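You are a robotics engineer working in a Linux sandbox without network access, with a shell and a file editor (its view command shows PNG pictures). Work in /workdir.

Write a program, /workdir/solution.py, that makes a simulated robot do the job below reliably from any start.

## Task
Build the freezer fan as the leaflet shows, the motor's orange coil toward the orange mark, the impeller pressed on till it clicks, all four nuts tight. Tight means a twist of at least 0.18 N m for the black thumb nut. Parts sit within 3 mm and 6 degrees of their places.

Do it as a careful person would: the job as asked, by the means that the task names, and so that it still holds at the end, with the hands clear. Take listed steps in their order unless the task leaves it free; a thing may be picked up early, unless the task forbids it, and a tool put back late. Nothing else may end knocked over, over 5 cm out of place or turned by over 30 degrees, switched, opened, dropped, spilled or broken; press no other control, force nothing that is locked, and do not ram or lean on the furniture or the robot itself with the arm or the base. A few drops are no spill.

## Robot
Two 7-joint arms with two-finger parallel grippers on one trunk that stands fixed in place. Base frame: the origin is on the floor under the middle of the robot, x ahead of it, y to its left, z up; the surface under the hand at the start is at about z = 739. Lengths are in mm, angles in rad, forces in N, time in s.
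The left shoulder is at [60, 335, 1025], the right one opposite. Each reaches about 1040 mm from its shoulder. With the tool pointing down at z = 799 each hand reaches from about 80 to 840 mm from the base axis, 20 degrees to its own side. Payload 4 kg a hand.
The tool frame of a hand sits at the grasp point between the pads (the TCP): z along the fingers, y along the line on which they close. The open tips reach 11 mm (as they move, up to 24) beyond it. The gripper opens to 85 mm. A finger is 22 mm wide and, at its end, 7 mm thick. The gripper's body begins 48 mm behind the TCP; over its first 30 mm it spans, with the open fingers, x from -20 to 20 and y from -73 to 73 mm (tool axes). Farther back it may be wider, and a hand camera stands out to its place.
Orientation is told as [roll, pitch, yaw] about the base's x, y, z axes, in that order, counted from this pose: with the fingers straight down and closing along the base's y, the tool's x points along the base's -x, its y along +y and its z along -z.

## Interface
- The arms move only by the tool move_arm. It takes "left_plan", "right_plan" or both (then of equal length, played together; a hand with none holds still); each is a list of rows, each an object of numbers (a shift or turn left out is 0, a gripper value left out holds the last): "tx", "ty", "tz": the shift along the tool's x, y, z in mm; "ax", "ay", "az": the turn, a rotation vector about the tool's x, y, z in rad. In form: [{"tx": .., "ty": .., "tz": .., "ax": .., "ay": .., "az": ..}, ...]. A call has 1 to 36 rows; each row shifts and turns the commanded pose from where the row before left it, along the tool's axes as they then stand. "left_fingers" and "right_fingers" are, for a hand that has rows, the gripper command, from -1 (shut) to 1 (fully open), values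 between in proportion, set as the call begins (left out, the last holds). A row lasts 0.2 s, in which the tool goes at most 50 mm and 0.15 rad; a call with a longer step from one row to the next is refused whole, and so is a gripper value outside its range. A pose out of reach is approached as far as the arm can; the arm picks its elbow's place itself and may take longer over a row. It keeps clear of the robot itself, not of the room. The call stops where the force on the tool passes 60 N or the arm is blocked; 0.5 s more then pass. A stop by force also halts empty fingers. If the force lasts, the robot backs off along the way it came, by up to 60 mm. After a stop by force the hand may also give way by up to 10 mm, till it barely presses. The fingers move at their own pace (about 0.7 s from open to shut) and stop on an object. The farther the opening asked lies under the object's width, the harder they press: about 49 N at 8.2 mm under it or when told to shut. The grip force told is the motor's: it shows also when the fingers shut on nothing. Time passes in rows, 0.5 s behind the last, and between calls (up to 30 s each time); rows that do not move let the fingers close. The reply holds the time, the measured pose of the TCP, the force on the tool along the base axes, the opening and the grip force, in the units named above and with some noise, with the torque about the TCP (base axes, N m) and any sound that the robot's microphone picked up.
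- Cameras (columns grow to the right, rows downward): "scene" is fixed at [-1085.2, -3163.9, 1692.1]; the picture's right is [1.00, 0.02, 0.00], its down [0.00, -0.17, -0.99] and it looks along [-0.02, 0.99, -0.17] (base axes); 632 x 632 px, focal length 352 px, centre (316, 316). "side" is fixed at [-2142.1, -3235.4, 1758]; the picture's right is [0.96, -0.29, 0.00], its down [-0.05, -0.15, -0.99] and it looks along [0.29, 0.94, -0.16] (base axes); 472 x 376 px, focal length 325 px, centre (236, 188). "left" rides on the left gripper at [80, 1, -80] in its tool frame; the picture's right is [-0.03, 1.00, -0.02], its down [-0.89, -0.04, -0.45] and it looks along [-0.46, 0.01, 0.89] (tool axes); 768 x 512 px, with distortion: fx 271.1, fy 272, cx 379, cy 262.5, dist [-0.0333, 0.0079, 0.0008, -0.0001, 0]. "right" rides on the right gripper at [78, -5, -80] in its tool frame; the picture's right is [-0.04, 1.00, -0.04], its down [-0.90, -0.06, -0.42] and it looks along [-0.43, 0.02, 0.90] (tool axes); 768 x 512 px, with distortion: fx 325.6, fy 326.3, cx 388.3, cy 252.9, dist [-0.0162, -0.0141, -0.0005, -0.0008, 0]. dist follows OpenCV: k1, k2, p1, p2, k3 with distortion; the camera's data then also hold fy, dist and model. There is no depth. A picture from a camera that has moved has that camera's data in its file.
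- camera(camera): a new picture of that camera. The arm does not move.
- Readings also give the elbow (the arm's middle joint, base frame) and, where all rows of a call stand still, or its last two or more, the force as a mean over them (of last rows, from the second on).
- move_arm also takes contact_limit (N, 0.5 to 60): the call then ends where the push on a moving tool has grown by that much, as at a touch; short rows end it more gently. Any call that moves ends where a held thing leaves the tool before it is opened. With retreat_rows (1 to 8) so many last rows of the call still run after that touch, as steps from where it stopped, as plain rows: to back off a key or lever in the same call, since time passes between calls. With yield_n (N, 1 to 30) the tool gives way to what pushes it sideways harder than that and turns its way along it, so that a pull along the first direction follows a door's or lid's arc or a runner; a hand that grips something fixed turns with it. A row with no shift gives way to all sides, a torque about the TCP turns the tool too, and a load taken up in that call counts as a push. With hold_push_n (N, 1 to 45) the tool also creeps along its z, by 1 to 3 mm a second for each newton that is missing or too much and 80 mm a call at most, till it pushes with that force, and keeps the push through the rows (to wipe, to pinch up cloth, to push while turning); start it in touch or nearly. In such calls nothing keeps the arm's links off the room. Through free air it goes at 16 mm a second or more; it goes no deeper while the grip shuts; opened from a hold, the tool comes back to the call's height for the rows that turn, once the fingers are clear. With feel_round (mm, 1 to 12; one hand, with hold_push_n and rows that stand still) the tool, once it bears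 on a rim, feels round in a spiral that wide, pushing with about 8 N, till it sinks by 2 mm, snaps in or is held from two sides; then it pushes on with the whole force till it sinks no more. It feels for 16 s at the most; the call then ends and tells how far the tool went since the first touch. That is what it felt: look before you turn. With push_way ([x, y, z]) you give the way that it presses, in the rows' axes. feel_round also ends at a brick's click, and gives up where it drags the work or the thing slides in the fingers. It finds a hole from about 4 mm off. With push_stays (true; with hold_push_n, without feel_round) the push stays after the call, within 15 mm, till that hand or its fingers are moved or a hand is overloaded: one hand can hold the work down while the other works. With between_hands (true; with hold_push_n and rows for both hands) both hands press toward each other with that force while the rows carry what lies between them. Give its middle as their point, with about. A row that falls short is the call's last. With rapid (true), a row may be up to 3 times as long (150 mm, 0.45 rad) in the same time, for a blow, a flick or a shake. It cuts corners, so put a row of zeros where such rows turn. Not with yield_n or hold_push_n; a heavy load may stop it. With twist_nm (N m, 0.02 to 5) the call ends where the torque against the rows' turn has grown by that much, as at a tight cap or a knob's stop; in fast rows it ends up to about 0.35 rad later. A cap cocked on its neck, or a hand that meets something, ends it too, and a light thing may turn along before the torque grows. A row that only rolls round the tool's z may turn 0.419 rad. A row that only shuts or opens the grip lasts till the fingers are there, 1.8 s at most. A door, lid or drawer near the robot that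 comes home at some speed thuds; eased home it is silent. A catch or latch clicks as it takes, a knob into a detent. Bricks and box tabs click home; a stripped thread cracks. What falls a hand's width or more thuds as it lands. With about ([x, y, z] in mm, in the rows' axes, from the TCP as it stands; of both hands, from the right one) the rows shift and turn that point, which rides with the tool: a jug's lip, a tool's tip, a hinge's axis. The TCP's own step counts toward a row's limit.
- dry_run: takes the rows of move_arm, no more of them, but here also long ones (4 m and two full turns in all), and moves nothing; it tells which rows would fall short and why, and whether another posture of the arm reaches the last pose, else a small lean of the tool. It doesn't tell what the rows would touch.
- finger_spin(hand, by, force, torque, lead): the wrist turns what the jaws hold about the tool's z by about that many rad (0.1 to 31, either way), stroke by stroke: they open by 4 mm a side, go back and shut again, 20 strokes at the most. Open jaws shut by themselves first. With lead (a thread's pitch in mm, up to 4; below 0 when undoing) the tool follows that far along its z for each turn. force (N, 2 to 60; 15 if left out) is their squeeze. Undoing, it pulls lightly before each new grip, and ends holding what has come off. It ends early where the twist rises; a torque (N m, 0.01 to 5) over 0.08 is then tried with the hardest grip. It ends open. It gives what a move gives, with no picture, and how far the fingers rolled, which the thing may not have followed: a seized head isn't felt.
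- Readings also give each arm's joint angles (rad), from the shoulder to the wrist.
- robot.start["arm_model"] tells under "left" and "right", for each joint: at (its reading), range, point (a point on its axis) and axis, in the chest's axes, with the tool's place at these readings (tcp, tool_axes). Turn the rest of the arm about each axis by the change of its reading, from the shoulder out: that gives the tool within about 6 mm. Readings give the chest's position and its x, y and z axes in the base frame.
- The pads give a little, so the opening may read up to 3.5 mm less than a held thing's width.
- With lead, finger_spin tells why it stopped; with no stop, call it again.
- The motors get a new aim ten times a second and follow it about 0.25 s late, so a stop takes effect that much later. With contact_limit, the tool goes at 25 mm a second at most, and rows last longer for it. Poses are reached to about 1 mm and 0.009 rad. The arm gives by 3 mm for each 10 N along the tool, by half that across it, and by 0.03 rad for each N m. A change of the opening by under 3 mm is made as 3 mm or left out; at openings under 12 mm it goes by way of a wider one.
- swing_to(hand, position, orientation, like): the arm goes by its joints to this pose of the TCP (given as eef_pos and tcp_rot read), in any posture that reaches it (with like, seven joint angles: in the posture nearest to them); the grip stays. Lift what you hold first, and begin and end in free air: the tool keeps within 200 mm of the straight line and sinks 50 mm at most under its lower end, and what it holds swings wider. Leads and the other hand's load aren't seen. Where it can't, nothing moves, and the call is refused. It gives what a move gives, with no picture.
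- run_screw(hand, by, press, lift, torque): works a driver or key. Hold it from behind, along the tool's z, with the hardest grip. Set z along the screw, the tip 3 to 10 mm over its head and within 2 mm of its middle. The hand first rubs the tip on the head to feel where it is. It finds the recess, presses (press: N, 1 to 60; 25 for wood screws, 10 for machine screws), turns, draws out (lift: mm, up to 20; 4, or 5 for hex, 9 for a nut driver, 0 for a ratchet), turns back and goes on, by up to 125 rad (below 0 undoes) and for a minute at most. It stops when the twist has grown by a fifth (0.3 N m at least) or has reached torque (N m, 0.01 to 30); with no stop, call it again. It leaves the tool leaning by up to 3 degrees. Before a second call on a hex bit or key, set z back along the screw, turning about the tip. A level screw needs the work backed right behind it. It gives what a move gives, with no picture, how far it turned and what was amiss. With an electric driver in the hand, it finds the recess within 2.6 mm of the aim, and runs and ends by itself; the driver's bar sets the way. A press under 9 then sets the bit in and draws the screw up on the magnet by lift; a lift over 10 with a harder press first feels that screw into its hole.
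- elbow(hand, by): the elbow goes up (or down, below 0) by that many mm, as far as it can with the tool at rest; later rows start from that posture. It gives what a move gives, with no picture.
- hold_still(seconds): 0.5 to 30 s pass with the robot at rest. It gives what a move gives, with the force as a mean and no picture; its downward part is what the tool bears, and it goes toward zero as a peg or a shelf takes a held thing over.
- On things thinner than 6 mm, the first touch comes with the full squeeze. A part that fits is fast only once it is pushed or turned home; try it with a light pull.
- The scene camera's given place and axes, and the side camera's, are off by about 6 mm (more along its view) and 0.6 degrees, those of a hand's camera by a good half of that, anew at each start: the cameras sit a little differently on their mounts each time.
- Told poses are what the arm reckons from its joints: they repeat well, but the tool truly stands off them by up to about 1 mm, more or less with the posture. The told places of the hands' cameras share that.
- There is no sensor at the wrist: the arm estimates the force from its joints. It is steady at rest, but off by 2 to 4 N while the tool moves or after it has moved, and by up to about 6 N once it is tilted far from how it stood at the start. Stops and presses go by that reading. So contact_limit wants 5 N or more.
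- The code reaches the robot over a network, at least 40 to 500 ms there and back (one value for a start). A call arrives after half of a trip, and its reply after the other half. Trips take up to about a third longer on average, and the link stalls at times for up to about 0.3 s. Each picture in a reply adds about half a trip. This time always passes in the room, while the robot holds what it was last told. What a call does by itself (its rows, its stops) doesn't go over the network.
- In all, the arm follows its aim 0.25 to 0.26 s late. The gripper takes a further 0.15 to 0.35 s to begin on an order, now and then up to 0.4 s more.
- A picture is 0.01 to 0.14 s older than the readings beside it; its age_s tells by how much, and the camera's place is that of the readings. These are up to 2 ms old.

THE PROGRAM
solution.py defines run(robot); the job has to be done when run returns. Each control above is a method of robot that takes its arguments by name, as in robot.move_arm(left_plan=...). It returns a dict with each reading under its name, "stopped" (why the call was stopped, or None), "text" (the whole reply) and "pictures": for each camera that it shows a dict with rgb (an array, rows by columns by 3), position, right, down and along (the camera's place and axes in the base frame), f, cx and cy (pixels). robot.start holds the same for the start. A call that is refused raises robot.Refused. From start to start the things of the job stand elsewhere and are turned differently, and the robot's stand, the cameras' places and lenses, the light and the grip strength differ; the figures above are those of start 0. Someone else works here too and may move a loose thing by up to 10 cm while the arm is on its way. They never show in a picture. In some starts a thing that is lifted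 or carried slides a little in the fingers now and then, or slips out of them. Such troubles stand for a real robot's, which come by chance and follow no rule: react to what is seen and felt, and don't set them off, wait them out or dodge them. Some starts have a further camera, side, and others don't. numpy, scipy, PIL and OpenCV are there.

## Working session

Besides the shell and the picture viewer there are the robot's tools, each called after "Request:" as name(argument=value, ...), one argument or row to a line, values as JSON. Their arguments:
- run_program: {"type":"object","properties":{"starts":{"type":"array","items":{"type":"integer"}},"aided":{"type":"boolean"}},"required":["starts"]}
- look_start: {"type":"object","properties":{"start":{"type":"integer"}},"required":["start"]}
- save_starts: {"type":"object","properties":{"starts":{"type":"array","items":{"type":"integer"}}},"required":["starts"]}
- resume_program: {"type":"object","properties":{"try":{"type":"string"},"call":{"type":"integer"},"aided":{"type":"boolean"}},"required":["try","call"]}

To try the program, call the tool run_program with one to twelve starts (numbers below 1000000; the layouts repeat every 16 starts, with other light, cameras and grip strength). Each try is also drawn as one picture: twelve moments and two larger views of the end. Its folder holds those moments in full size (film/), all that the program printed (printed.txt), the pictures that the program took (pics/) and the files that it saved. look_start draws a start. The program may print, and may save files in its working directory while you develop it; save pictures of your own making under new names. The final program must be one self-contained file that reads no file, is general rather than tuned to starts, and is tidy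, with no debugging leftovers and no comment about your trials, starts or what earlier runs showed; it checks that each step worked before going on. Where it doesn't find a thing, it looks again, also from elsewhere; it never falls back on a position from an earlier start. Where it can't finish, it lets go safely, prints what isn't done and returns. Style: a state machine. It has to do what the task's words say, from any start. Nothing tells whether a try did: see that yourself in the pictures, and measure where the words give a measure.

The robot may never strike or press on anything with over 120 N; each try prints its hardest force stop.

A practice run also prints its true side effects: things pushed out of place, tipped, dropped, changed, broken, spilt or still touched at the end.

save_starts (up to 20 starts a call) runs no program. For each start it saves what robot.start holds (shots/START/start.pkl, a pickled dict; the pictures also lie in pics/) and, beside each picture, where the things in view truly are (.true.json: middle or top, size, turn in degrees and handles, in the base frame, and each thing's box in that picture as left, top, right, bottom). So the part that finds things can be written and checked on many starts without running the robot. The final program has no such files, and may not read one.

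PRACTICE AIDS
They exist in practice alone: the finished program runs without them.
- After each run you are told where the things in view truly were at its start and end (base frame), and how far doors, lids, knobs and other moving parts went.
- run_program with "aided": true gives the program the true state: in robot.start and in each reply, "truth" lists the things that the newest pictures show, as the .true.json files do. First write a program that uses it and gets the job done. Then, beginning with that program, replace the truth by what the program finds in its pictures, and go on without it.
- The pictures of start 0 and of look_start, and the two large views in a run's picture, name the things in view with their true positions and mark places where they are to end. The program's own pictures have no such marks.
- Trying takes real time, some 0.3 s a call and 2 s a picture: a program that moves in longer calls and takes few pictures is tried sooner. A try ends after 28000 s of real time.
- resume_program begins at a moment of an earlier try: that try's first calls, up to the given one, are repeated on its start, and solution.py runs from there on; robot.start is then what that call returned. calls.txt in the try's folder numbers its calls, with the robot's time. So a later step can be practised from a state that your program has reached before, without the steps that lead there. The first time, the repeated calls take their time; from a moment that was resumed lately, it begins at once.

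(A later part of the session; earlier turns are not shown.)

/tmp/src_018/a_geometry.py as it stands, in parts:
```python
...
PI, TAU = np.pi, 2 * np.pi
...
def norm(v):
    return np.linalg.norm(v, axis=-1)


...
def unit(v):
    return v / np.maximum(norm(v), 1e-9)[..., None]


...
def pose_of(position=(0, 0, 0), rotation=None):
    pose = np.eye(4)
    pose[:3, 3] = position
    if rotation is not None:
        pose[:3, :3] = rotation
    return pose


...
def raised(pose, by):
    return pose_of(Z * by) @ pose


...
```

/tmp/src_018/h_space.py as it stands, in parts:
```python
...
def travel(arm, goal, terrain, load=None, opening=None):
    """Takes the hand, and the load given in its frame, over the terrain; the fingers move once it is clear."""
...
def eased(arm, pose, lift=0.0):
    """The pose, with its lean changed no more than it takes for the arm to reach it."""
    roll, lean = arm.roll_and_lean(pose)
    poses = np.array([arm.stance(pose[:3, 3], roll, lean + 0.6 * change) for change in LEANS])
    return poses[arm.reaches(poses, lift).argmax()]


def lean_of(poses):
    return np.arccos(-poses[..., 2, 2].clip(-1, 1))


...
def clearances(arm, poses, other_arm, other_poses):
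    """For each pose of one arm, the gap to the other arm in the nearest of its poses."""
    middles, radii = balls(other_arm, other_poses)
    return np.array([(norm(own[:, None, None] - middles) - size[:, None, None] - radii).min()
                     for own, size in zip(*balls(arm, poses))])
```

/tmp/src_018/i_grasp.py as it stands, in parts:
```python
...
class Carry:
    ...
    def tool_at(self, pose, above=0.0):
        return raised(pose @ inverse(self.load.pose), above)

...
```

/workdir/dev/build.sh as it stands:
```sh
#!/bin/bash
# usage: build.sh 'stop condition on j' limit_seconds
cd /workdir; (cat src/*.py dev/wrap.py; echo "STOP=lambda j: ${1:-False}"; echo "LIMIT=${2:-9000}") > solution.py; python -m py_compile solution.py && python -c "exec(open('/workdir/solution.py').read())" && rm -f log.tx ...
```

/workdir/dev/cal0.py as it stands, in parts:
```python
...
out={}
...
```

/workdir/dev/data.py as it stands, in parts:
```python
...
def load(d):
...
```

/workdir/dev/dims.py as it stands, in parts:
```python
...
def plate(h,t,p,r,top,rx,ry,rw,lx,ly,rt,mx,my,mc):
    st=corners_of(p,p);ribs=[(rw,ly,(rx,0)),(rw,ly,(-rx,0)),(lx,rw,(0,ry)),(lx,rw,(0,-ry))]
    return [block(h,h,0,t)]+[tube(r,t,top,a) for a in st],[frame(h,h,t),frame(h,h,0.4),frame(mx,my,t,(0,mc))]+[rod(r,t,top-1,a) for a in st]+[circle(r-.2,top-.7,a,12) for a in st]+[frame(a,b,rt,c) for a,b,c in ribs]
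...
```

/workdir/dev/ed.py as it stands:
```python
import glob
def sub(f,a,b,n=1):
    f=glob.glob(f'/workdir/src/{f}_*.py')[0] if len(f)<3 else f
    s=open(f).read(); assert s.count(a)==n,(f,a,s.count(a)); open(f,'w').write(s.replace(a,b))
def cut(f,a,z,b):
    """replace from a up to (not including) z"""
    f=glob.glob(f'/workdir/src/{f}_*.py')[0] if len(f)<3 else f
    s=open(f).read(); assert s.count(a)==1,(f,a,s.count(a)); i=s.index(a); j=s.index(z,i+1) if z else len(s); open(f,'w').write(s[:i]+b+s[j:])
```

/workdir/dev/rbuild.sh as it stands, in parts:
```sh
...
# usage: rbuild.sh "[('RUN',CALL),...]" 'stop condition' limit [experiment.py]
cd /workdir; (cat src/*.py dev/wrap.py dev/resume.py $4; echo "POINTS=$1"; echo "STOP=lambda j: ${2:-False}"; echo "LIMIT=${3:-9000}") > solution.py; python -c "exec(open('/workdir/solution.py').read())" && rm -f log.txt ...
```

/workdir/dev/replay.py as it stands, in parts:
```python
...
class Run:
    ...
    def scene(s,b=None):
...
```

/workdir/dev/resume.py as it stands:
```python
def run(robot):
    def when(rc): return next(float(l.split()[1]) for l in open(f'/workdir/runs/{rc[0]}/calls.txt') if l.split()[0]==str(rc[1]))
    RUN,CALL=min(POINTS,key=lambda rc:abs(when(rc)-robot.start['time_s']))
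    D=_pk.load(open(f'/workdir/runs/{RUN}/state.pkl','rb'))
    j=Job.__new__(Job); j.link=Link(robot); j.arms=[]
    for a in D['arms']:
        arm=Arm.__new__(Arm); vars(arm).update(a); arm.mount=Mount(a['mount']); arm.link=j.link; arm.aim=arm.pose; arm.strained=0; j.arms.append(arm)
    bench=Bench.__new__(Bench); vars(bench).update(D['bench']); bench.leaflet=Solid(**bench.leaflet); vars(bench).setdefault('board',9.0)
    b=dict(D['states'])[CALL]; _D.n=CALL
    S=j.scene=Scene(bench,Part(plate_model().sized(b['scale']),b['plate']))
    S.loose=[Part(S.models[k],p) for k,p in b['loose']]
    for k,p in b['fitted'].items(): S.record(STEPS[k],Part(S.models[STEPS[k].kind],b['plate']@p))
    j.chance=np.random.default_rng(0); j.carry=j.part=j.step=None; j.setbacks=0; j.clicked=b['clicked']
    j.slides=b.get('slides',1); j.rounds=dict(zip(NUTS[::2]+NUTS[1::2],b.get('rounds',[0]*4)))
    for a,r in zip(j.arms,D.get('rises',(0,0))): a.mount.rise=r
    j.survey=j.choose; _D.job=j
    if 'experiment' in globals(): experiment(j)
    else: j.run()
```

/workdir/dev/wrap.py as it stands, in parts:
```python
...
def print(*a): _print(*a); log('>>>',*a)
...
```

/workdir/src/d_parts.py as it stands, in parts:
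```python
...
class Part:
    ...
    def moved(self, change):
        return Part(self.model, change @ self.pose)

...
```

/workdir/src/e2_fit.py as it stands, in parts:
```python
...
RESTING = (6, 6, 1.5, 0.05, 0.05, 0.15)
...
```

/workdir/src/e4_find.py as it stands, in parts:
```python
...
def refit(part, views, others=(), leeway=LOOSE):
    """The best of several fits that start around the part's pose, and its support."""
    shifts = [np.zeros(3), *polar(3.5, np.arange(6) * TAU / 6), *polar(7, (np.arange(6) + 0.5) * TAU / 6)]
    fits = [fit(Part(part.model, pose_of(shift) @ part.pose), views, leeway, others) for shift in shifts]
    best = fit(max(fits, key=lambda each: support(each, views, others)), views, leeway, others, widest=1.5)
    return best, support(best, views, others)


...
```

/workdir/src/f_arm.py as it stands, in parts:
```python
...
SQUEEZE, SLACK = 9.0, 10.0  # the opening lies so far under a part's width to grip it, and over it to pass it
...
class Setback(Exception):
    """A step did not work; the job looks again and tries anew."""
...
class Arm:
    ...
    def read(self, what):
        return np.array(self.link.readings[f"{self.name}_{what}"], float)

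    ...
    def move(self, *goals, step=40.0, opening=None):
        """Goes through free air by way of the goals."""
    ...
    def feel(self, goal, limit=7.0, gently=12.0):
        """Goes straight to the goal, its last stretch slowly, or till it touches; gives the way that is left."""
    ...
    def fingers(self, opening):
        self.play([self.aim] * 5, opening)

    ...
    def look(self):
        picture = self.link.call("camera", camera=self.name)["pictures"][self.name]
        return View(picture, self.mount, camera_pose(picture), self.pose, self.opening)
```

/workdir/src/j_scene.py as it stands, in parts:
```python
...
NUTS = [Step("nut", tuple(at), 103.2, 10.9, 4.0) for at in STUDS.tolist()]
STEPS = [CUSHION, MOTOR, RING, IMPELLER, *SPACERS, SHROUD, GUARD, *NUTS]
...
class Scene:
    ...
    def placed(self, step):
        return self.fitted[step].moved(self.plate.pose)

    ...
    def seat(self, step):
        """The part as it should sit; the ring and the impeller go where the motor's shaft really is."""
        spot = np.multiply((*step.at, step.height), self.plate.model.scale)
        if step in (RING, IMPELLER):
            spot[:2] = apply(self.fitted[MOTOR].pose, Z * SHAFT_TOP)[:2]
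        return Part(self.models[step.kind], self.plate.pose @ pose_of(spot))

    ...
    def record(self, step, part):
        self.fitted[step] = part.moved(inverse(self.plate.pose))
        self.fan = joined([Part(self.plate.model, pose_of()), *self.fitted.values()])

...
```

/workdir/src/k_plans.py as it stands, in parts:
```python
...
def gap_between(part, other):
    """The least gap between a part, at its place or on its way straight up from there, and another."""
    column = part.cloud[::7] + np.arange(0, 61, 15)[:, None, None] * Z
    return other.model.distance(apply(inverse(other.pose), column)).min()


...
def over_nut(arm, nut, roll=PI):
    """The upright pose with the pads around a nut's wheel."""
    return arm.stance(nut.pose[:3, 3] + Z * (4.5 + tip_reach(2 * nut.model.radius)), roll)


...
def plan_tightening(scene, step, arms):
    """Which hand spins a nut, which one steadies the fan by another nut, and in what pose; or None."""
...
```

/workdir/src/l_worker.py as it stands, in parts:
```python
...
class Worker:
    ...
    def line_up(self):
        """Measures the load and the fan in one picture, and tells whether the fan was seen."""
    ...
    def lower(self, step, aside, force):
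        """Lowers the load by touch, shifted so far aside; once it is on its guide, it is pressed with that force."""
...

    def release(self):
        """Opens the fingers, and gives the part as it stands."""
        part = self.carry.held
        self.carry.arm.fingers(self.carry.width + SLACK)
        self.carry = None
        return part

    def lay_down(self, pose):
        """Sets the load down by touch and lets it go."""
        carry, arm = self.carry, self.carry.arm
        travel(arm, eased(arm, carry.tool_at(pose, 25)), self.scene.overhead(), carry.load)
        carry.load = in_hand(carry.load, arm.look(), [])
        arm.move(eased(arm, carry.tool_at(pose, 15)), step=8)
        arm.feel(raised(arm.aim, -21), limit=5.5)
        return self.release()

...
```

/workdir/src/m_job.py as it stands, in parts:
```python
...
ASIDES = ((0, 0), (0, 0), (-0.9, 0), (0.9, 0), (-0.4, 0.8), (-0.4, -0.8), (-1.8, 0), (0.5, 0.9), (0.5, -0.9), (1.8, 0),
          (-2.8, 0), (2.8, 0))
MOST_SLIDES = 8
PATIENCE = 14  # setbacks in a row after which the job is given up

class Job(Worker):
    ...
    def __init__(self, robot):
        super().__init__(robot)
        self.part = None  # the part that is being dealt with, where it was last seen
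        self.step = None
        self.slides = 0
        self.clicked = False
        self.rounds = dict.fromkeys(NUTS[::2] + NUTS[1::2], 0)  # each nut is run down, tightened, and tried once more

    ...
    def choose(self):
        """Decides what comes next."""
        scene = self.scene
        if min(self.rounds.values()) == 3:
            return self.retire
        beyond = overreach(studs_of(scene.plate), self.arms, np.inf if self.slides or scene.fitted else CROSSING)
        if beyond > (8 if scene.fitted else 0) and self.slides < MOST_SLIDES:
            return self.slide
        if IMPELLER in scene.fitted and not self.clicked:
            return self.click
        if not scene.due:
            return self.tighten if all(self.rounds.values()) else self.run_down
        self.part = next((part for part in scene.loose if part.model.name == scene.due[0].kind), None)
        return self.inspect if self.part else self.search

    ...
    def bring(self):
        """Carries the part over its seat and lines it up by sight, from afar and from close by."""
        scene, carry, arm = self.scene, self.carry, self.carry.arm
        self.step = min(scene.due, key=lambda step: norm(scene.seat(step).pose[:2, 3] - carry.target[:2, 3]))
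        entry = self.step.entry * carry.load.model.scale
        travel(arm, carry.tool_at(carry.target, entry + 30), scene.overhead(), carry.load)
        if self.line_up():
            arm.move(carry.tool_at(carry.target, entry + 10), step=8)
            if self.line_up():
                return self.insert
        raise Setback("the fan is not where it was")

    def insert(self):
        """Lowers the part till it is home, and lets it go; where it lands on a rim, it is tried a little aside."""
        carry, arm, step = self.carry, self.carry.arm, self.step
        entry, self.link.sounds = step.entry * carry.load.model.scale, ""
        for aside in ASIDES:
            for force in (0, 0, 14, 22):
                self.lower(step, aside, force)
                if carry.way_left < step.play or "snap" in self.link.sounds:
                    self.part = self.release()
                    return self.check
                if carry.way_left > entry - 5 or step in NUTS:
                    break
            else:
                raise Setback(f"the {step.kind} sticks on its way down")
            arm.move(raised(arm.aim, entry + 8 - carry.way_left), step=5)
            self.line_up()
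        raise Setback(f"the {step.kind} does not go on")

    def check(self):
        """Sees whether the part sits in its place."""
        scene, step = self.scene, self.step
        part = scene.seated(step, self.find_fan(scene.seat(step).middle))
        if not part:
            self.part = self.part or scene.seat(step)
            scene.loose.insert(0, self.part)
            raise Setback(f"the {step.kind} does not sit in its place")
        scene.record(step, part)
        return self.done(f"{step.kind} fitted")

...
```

```bash
cd /workdir && grep -c "rounds" src/m_job.py && cat > dev/t_tight2.py <<'E'
exec(open('/workdir/dev/replay.py').read())
for d in [d for p in sys.argv[1:] for d in sorted(glob.glob('/workdir/runs/'+p))]:
    R=Run(d); S=R.scene(R.states[-1][1]); S.loose=[]; arms=R.arms; out=[]
    for st in STEPS: S.record(st,S.seat(st._replace(height=97.5) if st in NUTS else st))
    for st in NUTS:
        if r:=plan_tightening(S,st,arms):
            sp,h,tool=r; g=clearances(h,tool[None],sp,np.array([over_nut(sp,S.placed(st),r) for r in np.arange(16)*TAU/16]))[0]; rad=(tool[:3,3]+20*tool[:3,2]-S.seat(st).middle)[:2]
            out.append(f'{sp.name[0]} {np.degrees(lean_of(tool)):.0f} d{norm(rad):.0f} g{g:.0f} s{abs(unit(rad)@tool[:2,1]):.2f}')
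        else: out.append('NONE')
    print(d[-12:],' | '.join(out))
E
python dev/t_tight2.py '01[78]*'
```

```text
8
017_start160 r 30 d170 g64 s0.00 | r 60 d117 g44 s0.51 | l 30 d170 g64 s0.00 | l 60 d117 g50 s0.27
017_start164 r 30 d164 g55 s0.26 | l 45 d164 g65 s0.50 | l 30 d164 g57 s0.00 | r 45 d164 g65 s0.50
017_start165 l 30 d162 g56 s0.00 | r 30 d162 g54 s0.26 | r 45 d160 g69 s0.26 | l 60 d112 g49 s0.00
017_start167 r 30 d174 g65 s0.26 | l 30 d174 g65 s0.26 | l 30 d174 g66 s0.26 | r 30 d174 g55 s0.50
017_start168 r 60 d162 g66 s0.26 | l 30 d165 g59 s0.00 | l 60 d114 g47 s0.27 | r 30 d165 g59 s0.00
017_start169 l 30 d166 g60 s0.00 | r 30 d166 g57 s0.26 | r 30 d166 g58 s0.26 | l 30 d166 g58 s0.26
017_start170 r 30 d162 g57 s0.00 | r 60 d112 g49 s0.00 | l 30 d162 g54 s0.26 | l 30 d162 g46 s0.50
017_start171 l 30 d166 g58 s0.26 | l 30 d166 g58 s0.26 | r 30 d166 g61 s0.00 | r 30 d166 g57 s0.26
017_start172 r 30 d171 g63 s0.26 | l 60 d118 g51 s0.00 | l 30 d171 g66 s0.00 | r 30 d171 g54 s0.50
017_start174 r 30 d171 g66 s0.00 | r 45 d119 g29 s0.51 | l 30 d171 g65 s0.00 | r 45 d121 g39 s0.00
018_start164 r 30 d164 g55 s0.26 | l 30 d164 g48 s0.50 | l 30 d164 g57 s0.00 | r 45 d164 g64 s0.50
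018_start165 l 30 d162 g53 s0.26 | r 30 d162 g46 s0.50 | r 30 d162 g54 s0.26 | l 60 d112 g48 s0.00
018_start168 r 60 d162 g63 s0.26 | l 30 d165 g59 s0.00 | l 60 d114 g49 s0.00 | r 30 d165 g59 s0.00
018_start171 l 60 d114 g49 s0.00 | l 30 d166 g60 s0.00 | r 45 d166 g67 s0.50 | r 45 d166 g73 s0.00
018_start173 l 30 d175 g66 s0.26 | l 30 d175 g69 s0.00 | r 30 d175 g70 s0.00 | r 30 d175 g65 s0.26
018_start177 r 30 d169 g64 s0.00 | r 60 d166 g65 s0.00 | l 30 d169 g63 s0.00 | r 60 d117 g49 s0.00
018_start178 l 30 d168 g59 s0.26 | l 30 d168 g59 s0.26 | r 30 d168 g59 s0.26 | r 30 d168 g59 s0.26
018_start179 r 30 d164 g56 s0.26 | r 30 d164 g47 s0.50 | l 30 d164 g55 s0.26 | l 30 d164 g46 s0.50
018_start182 l 30 d162 g56 s0.00 | r 60 d111 g48 s0.00 | r 30 d162 g58 s0.00 | l 60 d111 g46 s0.27
018_start191 l 45 d122 g41 s0.00 | r 30 d172 g68 s0.00 | l 60 d169 g70 s0.00 | l 30 d172 g66 s0.00
```

```bash
cd /workdir && cat > /tmp/e.py <<'E'
exec(open('dev/ed.py').read())
cut('m','    def insert(self):','    def check(self)','''    def insert(self):
        """Lowers the part till it is home, and lets it go; where it lands on a rim, it is tried a little aside."""
        carry, step, self.link.sounds = self.carry, self.step, ""
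        for aside in ASIDES:
            if self.put_on(step, aside):
                self.part = self.release()
                return self.check
            carry.arm.move(raised(carry.arm.aim, step.entry * carry.load.model.scale + 8 - carry.way_left), step=5)
            self.line_up()
        raise Setback(f"the {step.kind} does not go on")

''')
sub('l','''    def release(self):''','''    def put_on(self, step, aside):
        """Lowers the load, pressing harder where it sticks, and tells whether it went on or landed on a rim."""
        for force in (0, 0, 14, 22):
            self.lower(step, aside, force)
            if self.carry.way_left < step.play or "snap" in self.link.sounds:
                break
            if self.carry.way_left > step.entry * self.carry.load.model.scale - 5 or step in NUTS:
                return False
        return True

    def lift_off(self):
        """Lifts a load that touches the fan off it, bit by bit; if the fan comes along, both are set down again."""
        carry, arm, fan = self.carry, self.carry.arm, Part(self.scene.fan, self.scene.plate.pose)
        while gap_between(carry.held, fan) < 3:
            arm.move(raised(arm.aim, 20), step=4)
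            views = [arm.look()]
            stayed, came = (refit(fan.moved(pose_of(Z * by)), views, [carry.held], RESTING)[1] for by in (0, 20))
            if stayed < max(came, 0.25):
                arm.feel(raised(arm.aim, -20))
                arm.fingers(carry.width + SLACK)
                raise Setback(f"the {carry.load.model.name} is caught on the fan")

    def release(self):''')
sub('l','''        travel(arm, eased(arm, carry.tool_at(pose, 25))''','''        self.lift_off()
        travel(arm, eased(arm, carry.tool_at(pose, 25))''')
sub('m','''        travel(arm, carry.tool_at(carry.target, entry + 30)''','''        self.lift_off()
        travel(arm, carry.tool_at(carry.target, entry + 30)''')
sub('m','''MOST_SLIDES = 8
''','''MOST_SLIDES, MOST_CHOICES = 8, 120
''')
sub('m','''        self.slides = 0
''','''        self.slides = self.choices = 0
''')
sub('m','''        if min(self.rounds.values()) == 3:
''','''        self.choices += 1
        if min(self.rounds.values()) == 3 or self.choices > MOST_CHOICES:
''')
sub('dev/resume.py',"j.setbacks=0;","j.setbacks=j.choices=0;")
E
python /tmp/e.py && dev/build.sh "j.setbacks>8" 16000 && grep -n "self.grip(\|\.tight\|\.snug" src/*.py dev/wrap.py dev/resume.py; python - <<'E'
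# names check: every global name used is defined
import ast,builtins,glob
s=''.join(open(f).read() for f in sorted(glob.glob('/workdir/src/*.py'))); t=ast.parse(s)
d={n.id for n in ast.walk(t) if isinstance(n,ast.Name) and isinstance(n.ctx,ast.Store)}|{n.name for n in ast.walk(t) if isinstance(n,(ast.FunctionDef,ast.ClassDef,ast.ExceptHandler))}|{n.arg for n in ast.walk(t) if isinstance(n,ast.arg)}|{(a.asname or a.name) for n in ast.walk(t) if isinstance(n,(ast.Import,ast.ImportFrom)) for a in n.names}|set(dir(builtins))
u={n.id for n in ast.walk(t) if isinstance(n,ast.Name) and isinstance(n.ctx,ast.Load)}; at={n.attr for n in ast.walk(t) if isinstance(n,ast.Attribute) and isinstance(n.ctx,ast.Load)}
print('undefined',u-d); print('unused',d-u-at-set(dir(builtins)))
st={n.attr for n in ast.walk(t) if isinstance(n,ast.Attribute) and isinstance(n.ctx,ast.Store)}
print('self attrs',{n.attr for n in ast.walk(t) if isinstance(n,ast.Attribute) and isinstance(n.value,ast.Name) and n.value.id in('self','arm','scene','carry','spinner','holder','part','bench')}-d-st)
E
```

```text
built
src/m_job.py:72:            return self.tighten if all(self.rounds.values()) else self.run_down
undefined set()
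unused {'sparse', '_'}
self attrs set()
```

```bash
cd /workdir; ls; wc -l src/*.py; ls runs 2>/dev/null | tail -20; cat dev/build.sh; cat dev/wrap.py
```

```text
__pycache__
dev
pics
runs
shots
solution.py
src
start0
truth.py
   125 src/a_geometry.py
   108 src/b_shapes.py
   130 src/c_view.py
   225 src/d_parts.py
    64 src/e1_stereo.py
    83 src/e2_fit.py
   108 src/e3_bench.py
   163 src/e4_find.py
   200 src/f_arm.py
   120 src/h_space.py
   134 src/i_grasp.py
   198 src/j_scene.py
   118 src/k_plans.py
   220 src/l_worker.py
   310 src/m_job.py
  2306 total
017_start160
017_start164
017_start165
017_start167
017_start168
017_start169
017_start170
017_start171
017_start172
017_start174
018_start164
018_start165
018_start168
018_start171
018_start173
018_start177
018_start178
018_start179
018_start182
018_start191
#!/bin/bash
# usage: build.sh 'stop condition on j' limit_seconds
cd /workdir; (cat src/*.py dev/wrap.py; echo "STOP=lambda j: ${1:-False}"; echo "LIMIT=${2:-9000}") > solution.py; python -m py_compile solution.py && python -c "exec(open('/workdir/solution.py').read())" && rm -f log.txt && echo built


# ---- development wrapper
import time as _t, pickle as _pk, traceback as _tb, resource as _rs, sys as _sys
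np.set_printoptions(precision=2,suppress=True,linewidth=220)
_LOG=open('log.txt','w'); _T0=_t.time(); _print=print
class _D: n=0; pics=0; truth={}; views=[]; job=None; last=[]
def log(*a): _print(f'[{_D.n} p{_D.pics}]',*a,file=_LOG,flush=True)
def print(*a): _print(*a); log('>>>',*a)
def _ps(p): return f'{p[:3,3].round(1)} y{np.degrees(yaw_of(p)):.1f} t{np.degrees(tilt_of(p)):.1f}'
def _tr(part):
    ts=[t for t in _D.last if t['name'].endswith(part.model.name.replace('fan','plate')) and 'centre' in t]
    if not ts: return ''
    c=apply(part.pose,(part.model.cloud.min(0)+part.model.cloud.max(0))/2); t=min(ts,key=lambda t:norm(t['centre']-c))
    return f"TRUTH d={(c-t['centre']).round(1)} y{t.get('yaw')} t{t.get('tilt')}"
_call=Link.call
def _logged(self,control,**a):
    t=_t.time(); _D.n+=1; r=_call(self,control,**a)
    if control=='camera':
        _D.pics+=1; _D.last=r.get('truth',[])
        for x in _D.last:
            if 'centre' in x: _D.truth[(x['name'],tuple(np.round(np.array(x['centre'])/3)))]=x
    else:
        h=a.get('hand') or ('left' if 'left_plan' in a else 'right')
        ex=[l for l in r['text'].split('\n') if not l.startswith(('time_s','left_','right_','chest')) and 'allow a turn' not in l]
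        log(f"   {r['time_s']} {h[0]} {control[:6]}",{k.replace(h+'_',''):(len(v) if k.endswith('plan') else np.round(v,2).tolist()) for k,v in a.items() if k!='hand'},r[h+'_eef_pos'],r[h+'_tcp_rot'],'F',r[h+'_ft_force'],'Mz',r[h+'_moment'][2],'w',r[h+'_width'],r[h+'_grasp_force'],' | '.join(ex).replace("the force on the tool changed by as much as was asked; the commanded pose now lies on the row's line, as far along as the tool got",'TOUCH'),f'({_t.time()-t:.1f}s)')
    return r
Link.call=_logged
def _after(owner,name,fn):
    f=getattr(owner,name) if owner else globals()[name]
    def g(*a,**k):
        t=_t.process_time(); r=f(*a,**k)
        try: m=fn(r,*a,**k)
        except Exception: m=_tb.format_exc()
        if m: log(f' {name}:',m,f'({_t.process_time()-t:.1f}s)')
        return r
    g.__name__=name
    if owner: setattr(owner,name,g)
    else: globals()[name]=g
def _looked(v,arm):
    v.n=_D.pics; _D.views.append(dict(n=_D.pics,call=_D.n,hand=arm.name,told=v.told,tool=v.tool,opening=v.opening,error=arm.mount.error,truth=_D.last,elbow=arm.read('elbow'),q=arm.read('joint angles'),scene=_brief(_D.job)))
def _brief(j):
    S=j.scene; c=j.carry
    return S and dict(plate=S.plate.pose,scale=S.plate.model.scale,fitted={STEPS.index(k):v.pose for k,v in S.fitted.items()},loose=[(p.model.name,p.pose) for p in S.loose],load=c and (c.load.model.name,c.load.pose),clicked=j.clicked,slides=j.slides,rounds=list(j.rounds.values()))
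_after(Arm,'look',_looked)
_after(Scene,'track',lambda r,S,v,h=():f'{r} {_ps(S.plate.pose)} s={support(Part(S.fan,S.plate.pose),v,[*S.loose,*h]):.2f} {_tr(S.plate)}')
_after(Scene,'identify',lambda r,S,p,v:f'{p.model.name} '+(f'{_ps(r.pose)} moved {norm(r.middle-p.middle):.1f} s={support(r,v,S.others(p)):.2f} {_tr(r)}' if r else f'NONE {_ps(p.pose)} {_tr(p)}'))
def _seated(r,S,st,v):
    p=r or refit(S.seat(st),v,S.others(st),RESTING)[0]
    return f'{st.kind} {bool(r)} off {_ps(inverse(S.seat(st).pose)@p.pose)} s={support(p,v,S.others(st)):.2f} {_tr(p)}'
_after(Scene,'seated',_seated)
def _stock(r,S,v,reg):
    _D.last=list(_D.truth.values())
    return ''.join(f'\n      {p.model.name} {_ps(p.pose)} {_tr(p)}' for p in S.loose) or 'none'
_after(Scene,'take_stock',_stock)
_after(None,'in_hand',lambda r,l,v,o:f'shift {r.middle-l.middle} turn {np.degrees(rotvec_of(r.pose@inverse(l.pose)))} s={support(r.moved(v.tool),[v],o):.2f} {_tr(r.moved(v.tool))}')
def _carry(c,*a): return c and f'{c.arm.name} cost {c.cost:.2f} seat {c.to_seat} w{c.width:.1f} load {c.load.middle} lean {np.degrees([lean_of(c.tool_at(c.origin)),lean_of(c.tool_at(c.target))])} to {_ps(c.target)}' or 'NONE'
_after(None,'plan_carry',_carry); _after(None,'plan_slide',_carry)
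_after(None,'plan_tightening',lambda r,*a:'NONE' if not r else f'spinner {r[0].name} hold {r[2][:3,3]} lean {np.degrees(lean_of(r[2])):.0f}')
_after(Worker,'map_bench',lambda b,j,v:f'level {b.level:.1f} front {b.front} boards {b.boards.sum()*9} leaflet {b.leaflet.pose[:3,3]} {b.leaflet.half} room {j.arms[0].room}')
_after(Scene,'measure_nut',lambda r,S,st,v:f'gap {r:.2f} s={support(S.placed(st),v,S.others(st)):.2f} {_tr(S.placed(st))}')
_after(Worker,'line_up',lambda r,j:f'off {j.carry.held.middle-Part(j.carry.load.model,j.carry.target).middle}')
_STATES=[]
_after(Worker,'measure_plate',lambda r,j,*_:f'{_ps(r.pose)} scale {r.model.scale:.4f} '+' '.join(f'{a.name} {a.mount.error[:3,3]} {a.mount.rise:.2f}' for a in j.arms)+_tr(r))
_after(None,'pad_sights',lambda r,v:'NO PADS' if not len(r[0]) else '')
_after(None,'caught',lambda r,p,v,o,l:r and f'{_ps(r.pose)} s={support(r,v,o):.2f} {_tr(r)}' or 'NONE')
def _dump(j):
    b=j.scene and {k:(vars(v) if k=='leaflet' else v) for k,v in vars(j.scene.bench).items() if k!='leaflet_cloud'}
    _pk.dump(dict(bench=b,views=_D.views,truth=list(_D.truth.values()),states=_STATES,rises=[a.mount.rise for a in j.arms],arms=[{k:(v.error if k=='mount' else v) for k,v in vars(a).items() if k!='link'} for a in j.arms]),open('state.pkl','wb'))
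def _state(name):
    f=getattr(Job,name)
    def g(j):
        _D.job=j; log(f'== {name}  sim {j.link.readings.get("time_s")} real {_t.time()-_T0:.0f} cpu {_t.process_time():.0f} mem {_rs.getrusage(0).ru_maxrss//1000}')
        if name=='choose': _STATES.append((_D.n,_brief(j)))
        if name in('choose','report','recover'): _dump(j)
        if name=='choose' and STOP(j) or _t.time()-_T0>LIMIT and name in('choose','recover') and not getattr(j,'quit',0): j.quit=1; return j.retire if j.scene else None
        try: return f(j)
        except Exception as e:
            if not isinstance(e,Setback): print(_tb.format_exc()); _dump(j); return None
            raise
    g.__name__=name; setattr(Job,name,g)
for _n in [n for n,f in vars(Job).items() if callable(f) and n not in('__init__','run','done','failed','next_nut')]: _state(_n)
```

```bash
cd /workdir; cat src/m_job.py
```

```text
# --------------------------------------------------------------------------------------------- job

ASIDES = ((0, 0), (0, 0), (-0.9, 0), (0.9, 0), (-0.4, 0.8), (-0.4, -0.8), (-1.8, 0), (0.5, 0.9), (0.5, -0.9), (1.8, 0),
          (-2.8, 0), (2.8, 0))
MOST_SLIDES, MOST_CHOICES = 8, 120
PATIENCE = 14  # setbacks in a row after which the job is given up


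class Job(Worker):
    """The state machine: each state is a method that does one step, checks it, and gives the next state."""

    def __init__(self, robot):
        super().__init__(robot)
        self.part = None  # the part that is being dealt with, where it was last seen
        self.step = None
        self.slides = self.choices = 0
        self.clicked = False
        self.rounds = dict.fromkeys(NUTS[::2] + NUTS[1::2], 0)  # each nut is run down, tightened, and tried once more

    def run(self):
        state = self.survey
        while state:
            try:
                state = state()
            except (Setback, ArithmeticError, LookupError, TypeError, ValueError, cv2.error) as setback:
                state = self.failed(f"{state.__name__}: {setback}")

    def done(self, news):
        print(news)
        self.part, self.setbacks = None, 0
        self.scene.mistaken.clear()
        return self.choose

    def failed(self, news):
        print(news)
        self.setbacks += 1
        return self.recover if self.setbacks < PATIENCE + 4 else self.report

    # Looking

    def survey(self):
        """Calibrates the cameras, maps the bench, and finds the plate and the parts."""
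        for arm in self.arms:
            arm.unfold()
        views = self.overview()
        bench = self.map_bench(views)
        unknown = Terrain(np.full(MAP.shape, bench.level + STUD_TOP + 6), [bench.leaflet_cloud])
        views += self.sweep(bench.level, unknown)
        bench, model = self.map_bench(views), plate_model().sized(0.96)
        plates = sightings(model, model.faces, views, bench.floor, bench.top, [])
        if not plates:
            raise Setback("the base plate was not found")
        plate = self.measure_plate(fit_with_scale(plates[0], views), views, unknown)
        bench.level = plate.pose[2, 3]
        self.scene = Scene(bench, plate)
        self.scene.take_stock(views, bench.top & ~footprint([plate]))
        bench.board = np.median([BOARD, *(part.foot - bench.level for part in self.scene.loose if part.foot > bench.level + 5)])
        return self.done(f"base plate and {len(self.scene.loose)} parts found")

    def choose(self):
        """Decides what comes next."""
        scene = self.scene
        self.choices += 1
        if min(self.rounds.values()) == 3 or self.choices > MOST_CHOICES:
            return self.retire
        beyond = overreach(studs_of(scene.plate), self.arms, np.inf if self.slides or scene.fitted else CROSSING)
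        if beyond > (8 if scene.fitted else 0) and self.slides < MOST_SLIDES:
            return self.slide
        if IMPELLER in scene.fitted and not self.clicked:
            return self.click
        if not scene.due:
            return self.tighten if all(self.rounds.values()) else self.run_down
        self.part = next((part for part in scene.loose if part.model.name == scene.due[0].kind), None)
        return self.inspect if self.part else self.search

    def search(self):
        """Looks over the whole bench again; if the part that is due is not there, the fan is searched next."""
        scene, kind = self.scene, self.scene.due[0].kind
        scene.take_stock(self.sweep(scene.bench.level, scene.overhead()), scene.bench.top)
        if not any(part.model.name == kind for part in scene.loose):
            scene.mistaken.clear()
            self.part = scene.seat(scene.due[self.setbacks % len(scene.due)]._replace(height=STUD_TOP + 5))
            raise Setback(f"no {kind} was found")
        return self.choose

    def search_near(self):
        """Looks around the place where a part was last seen; it may also have slid home or caught on something."""
        scene, lost = self.scene, self.part
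        spot, self.part = np.array([*lost.middle[:2], scene.bench.level + 20]), None
        views = self.views_of(spot, 290, 5)
        if norm(spot - scene.plate.middle) < 120:
            for self.step in scene.due:
                if scene.seated(self.step, views):
                    return self.check
        if scene.missing(lost.model.name) and (part := caught(lost, views, scene.others(), scene.bench.level)):
            scene.loose.insert(0, part)
        scene.take_stock(views, scene.bench.top & (norm(MAP.points(spot[2]) - spot) < 190))
        return self.choose

    def inspect(self):
        """Measures the chosen part from close by."""
        scene, part = self.scene, self.part
        found = scene.identify(part, self.views_of(part.middle, 155 + part.model.radius / 2, 3))
        scene.loose.remove(part)
        if not found:
            scene.mistaken.append(part)
            raise Setback(f"the {part.model.name} is not where it was seen")
        for step in scene.due:
            if step.kind == found.model.name and scene.sits(step, found):
                scene.record(step, found)
                return self.done(f"{step.kind} fitted")
        scene.loose.append(found)
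        self.part = found
        return self.plan

    # Moving a part

    def plan(self):
        """Works out the grip; if a neighbour leaves no room for any, that one is moved first."""
        scene, part = self.scene, self.part
        self.carry = plan_carry(scene, part, self.arms, self.whims(part.model))
        if self.carry:
            return self.pick
        crowd = [other for other in scene.loose if other is not part and gap_between(part, other) < 35]
        if not crowd or self.setbacks >= PATIENCE:
            raise Setback(f"there is no way to grip the {part.model.name}")
        self.setbacks += 1
        self.part = min(crowd, key=lambda other: gap_between(part, other) + self.chance.uniform(0, 25))
        return self.inspect

    def pick(self):
        """Goes over the part, sees that it is still there, and grips it."""
        carry, arm = self.carry, self.carry.arm
        part, others = Part(self.part.model, carry.origin), self.scene.others(self.part)
        self.hover(arm, carry.tool_at(carry.origin), carry.width + SLACK)
        views = [arm.look()]
        seen = fit(part, views, SLID, others)
        if support(seen, views, others) < SEEN * 0.85 ** (1 + self.setbacks) or norm(seen.middle - part.middle) > 4:
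            raise Setback(f"the {part.model.name} is not under the hand")
        carry.origin = seen.pose
        self.descend(arm, carry.tool_at(carry.origin))
        arm.grip(carry.width)
        carry.load = carry.load.moved(pose_of((seen.middle - carry.held.middle) @ arm.pose[:3, :3] * (1, 0, 1)))
        self.scene.loose.remove(self.part)
        return self.bring if carry.to_seat else self.set_down

    def set_down(self):
        """Lays the part on a free spot."""
        self.scene.loose.insert(0, self.lay_down(self.carry.target))
        self.part = None
        return self.choose

    def bring(self):
        """Carries the part over its seat and lines it up by sight, from afar and from close by."""
        scene, carry, arm = self.scene, self.carry, self.carry.arm
        self.step = min(scene.due, key=lambda step: norm(scene.seat(step).pose[:2, 3] - carry.target[:2, 3]))
        entry = self.step.entry * carry.load.model.scale
        self.lift_off()
        travel(arm, carry.tool_at(carry.target, entry + 30), scene.overhead(), carry.load)
        if self.line_up():
            arm.move(carry.tool_at(carry.target, entry + 10), step=8)
            if self.line_up():
                return self.insert
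        raise Setback("the fan is not where it was")

    def insert(self):
        """Lowers the part till it is home, and lets it go; where it lands on a rim, it is tried a little aside."""
        carry, step, self.link.sounds = self.carry, self.step, ""
        for aside in ASIDES:
            if self.put_on(step, aside):
                self.part = self.release()
                return self.check
            carry.arm.move(raised(carry.arm.aim, step.entry * carry.load.model.scale + 8 - carry.way_left), step=5)
            self.line_up()
        raise Setback(f"the {step.kind} does not go on")

    def check(self):
        """Sees whether the part sits in its place."""
        scene, step = self.scene, self.step
        part = scene.seated(step, self.find_fan(scene.seat(step).middle))
        if not part:
            self.part = self.part or scene.seat(step)
            scene.loose.insert(0, self.part)
            raise Setback(f"the {step.kind} does not sit in its place")
        scene.record(step, part)
        return self.done(f"{step.kind} fitted")

    # Working on the fan

    def slide(self):
        """Pulls the fan nearer: by the plate's ribs, by a stud or by the guard's hub."""
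        scene = self.scene
        self.slides += 1
        carry = plan_slide(scene, nearer_place(scene, self.arms, 10 + 8 * self.slides), self.whims)
        if not carry:
            raise Setback("the fan cannot be pulled nearer")
        arm = carry.arm
        self.hover(arm, carry.tool_at(carry.origin), carry.width + SLACK)
        self.descend(arm, self.see_fan(arm) @ carry.tool_at(carry.origin))
        arm.grip(carry.width)
        start = arm.pose
        arm.feel(at_height(carry.tool_at(carry.target), arm.aim[2, 3]), limit=20)
        scene.plate = scene.plate.moved(arm.pose @ inverse(start))
        arm.fingers(carry.width + SLACK)
        self.find_fan(scene.plate.middle + 50 * Z)
        if overreach(studs_of(scene.plate), self.arms) > 0:
            raise Setback("the fan is still too far off")
        return self.done("fan pulled within reach")

    def click(self):
        """Presses on the impeller's hub with the shut fingers, ever harder, till it clicks."""
        scene = self.scene
        if "snap" not in self.link.sounds:
            impeller = scene.placed(IMPELLER)
            arm, tool = plan_poke(apply(impeller.pose, Z * impeller.model.cloud[:, 2].max()), self.arms)
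            self.hover(arm, tool, 0)
            tool = self.see_fan(arm) @ tool
            arm.move(raised(tool, 8), step=8)
            if arm.feel(raised(tool, -3)) > 6:
                raise Setback("something is in the way over the impeller")
            for force in (20, 32, 45):
                if "snap" not in self.link.sounds:
                    arm.press(force)
            arm.move(raised(tool, 20), step=10)
        if "snap" not in self.link.sounds:
            raise Setback("the impeller did not click")
        self.clicked = True
        scene.record(IMPELLER, scene.seated(IMPELLER, self.find_fan(scene.seat(IMPELLER).middle)) or scene.placed(IMPELLER))
        return self.done("impeller clicked")

    def next_nut(self):
        left = [step for step, rounds in self.rounds.items() if rounds == min(self.rounds.values())]
        return left[self.setbacks % len(left)]

    def make_room(self):
        """Has the fan moved, as the two hands cannot both get at it."""
        if self.slides >= MOST_SLIDES:
            raise Setback("the hands have no room at a nut")
        return self.slide

    def run_down(self):
        """Spins a nut down onto the guard."""
        step = self.next_nut()
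        if not (hands := plan_tightening(self.scene, step, self.arms)):
            return self.make_room
        self.take_nuts(step, *hands)
        stopped = self.spin(hands[0], self.scene.gap_under(step))
        gap = self.leave_nuts(step, *hands[:2])
        if gap > 2.5 or not stopped:
            raise Setback(f"a nut is still loose, {gap:.1f} mm over the guard")
        self.rounds[step] = 1
        print("nut run down")
        return self.choose

    def tighten(self):
        """Twists a nut tight."""
        step = self.next_nut()
        if not (hands := plan_tightening(self.scene, step, self.arms)):
            return self.make_room
        self.take_nuts(step, *hands)
        twist = self.twist_tight(hands[0])
        self.leave_nuts(step, *hands[:2])
        if twist < TWIST_ASKED + 0.07:
            self.rounds[step] = 0
            raise Setback(f"a nut has borne only {twist:.2f} N m")
        self.rounds[step] += 1
        return self.done(f"nut tightened with about {twist:.2f} N m")

    # Starting over, and ending

    def recover(self):
        """Puts back what is held, frees the hands, and finds out what has changed."""
        for arm in self.arms:
            if arm.strained and self.scene and (self.carry or arm.read("grasp_force") < 2):
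                self.unbend(arm)
        if self.carry and self.part not in self.scene.loose:
            self.part = self.carry.held
            if self.carry.arm.grips(self.carry.width):
                self.part = self.lay_down(self.carry.origin)
                self.scene.loose.append(self.part)
        self.carry = None
        for arm in self.arms:
            if arm.read("grasp_force") > 2:
                arm.fingers(arm.opening + SLACK)
        if not self.scene:
            return self.survey if self.setbacks < 4 else self.report
        if not any(arm.parked for arm in self.arms):
            self.park(min(self.arms, key=lambda arm: lean_of(arm.pose)))
        if self.setbacks > PATIENCE:
            return self.retire
        self.find_fan(self.scene.plate.middle + 50 * Z)
        if self.part and self.part not in self.scene.loose:
            return self.search_near
        return self.search if self.scene.due and self.setbacks % 3 == 0 else self.choose

    def retire(self):
        """Takes the hands clear."""
        for arm in self.arms:
            self.park(arm)
        return self.report

    def report(self):
        """Says what is not done."""
        left = [f"{step.kind} not fitted" for step in STEPS if not self.scene or step not in self.scene.fitted]
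        left += ["impeller not clicked"] * (not self.clicked) + ["nut not tight" for n in self.rounds.values() if n < 2]
        print("Not done: " + ", ".join(f"{n} x {what}" for what, n in Counter(left).items()) if left else "The fan is built.")


def run(robot):
    Job(robot).run()
```

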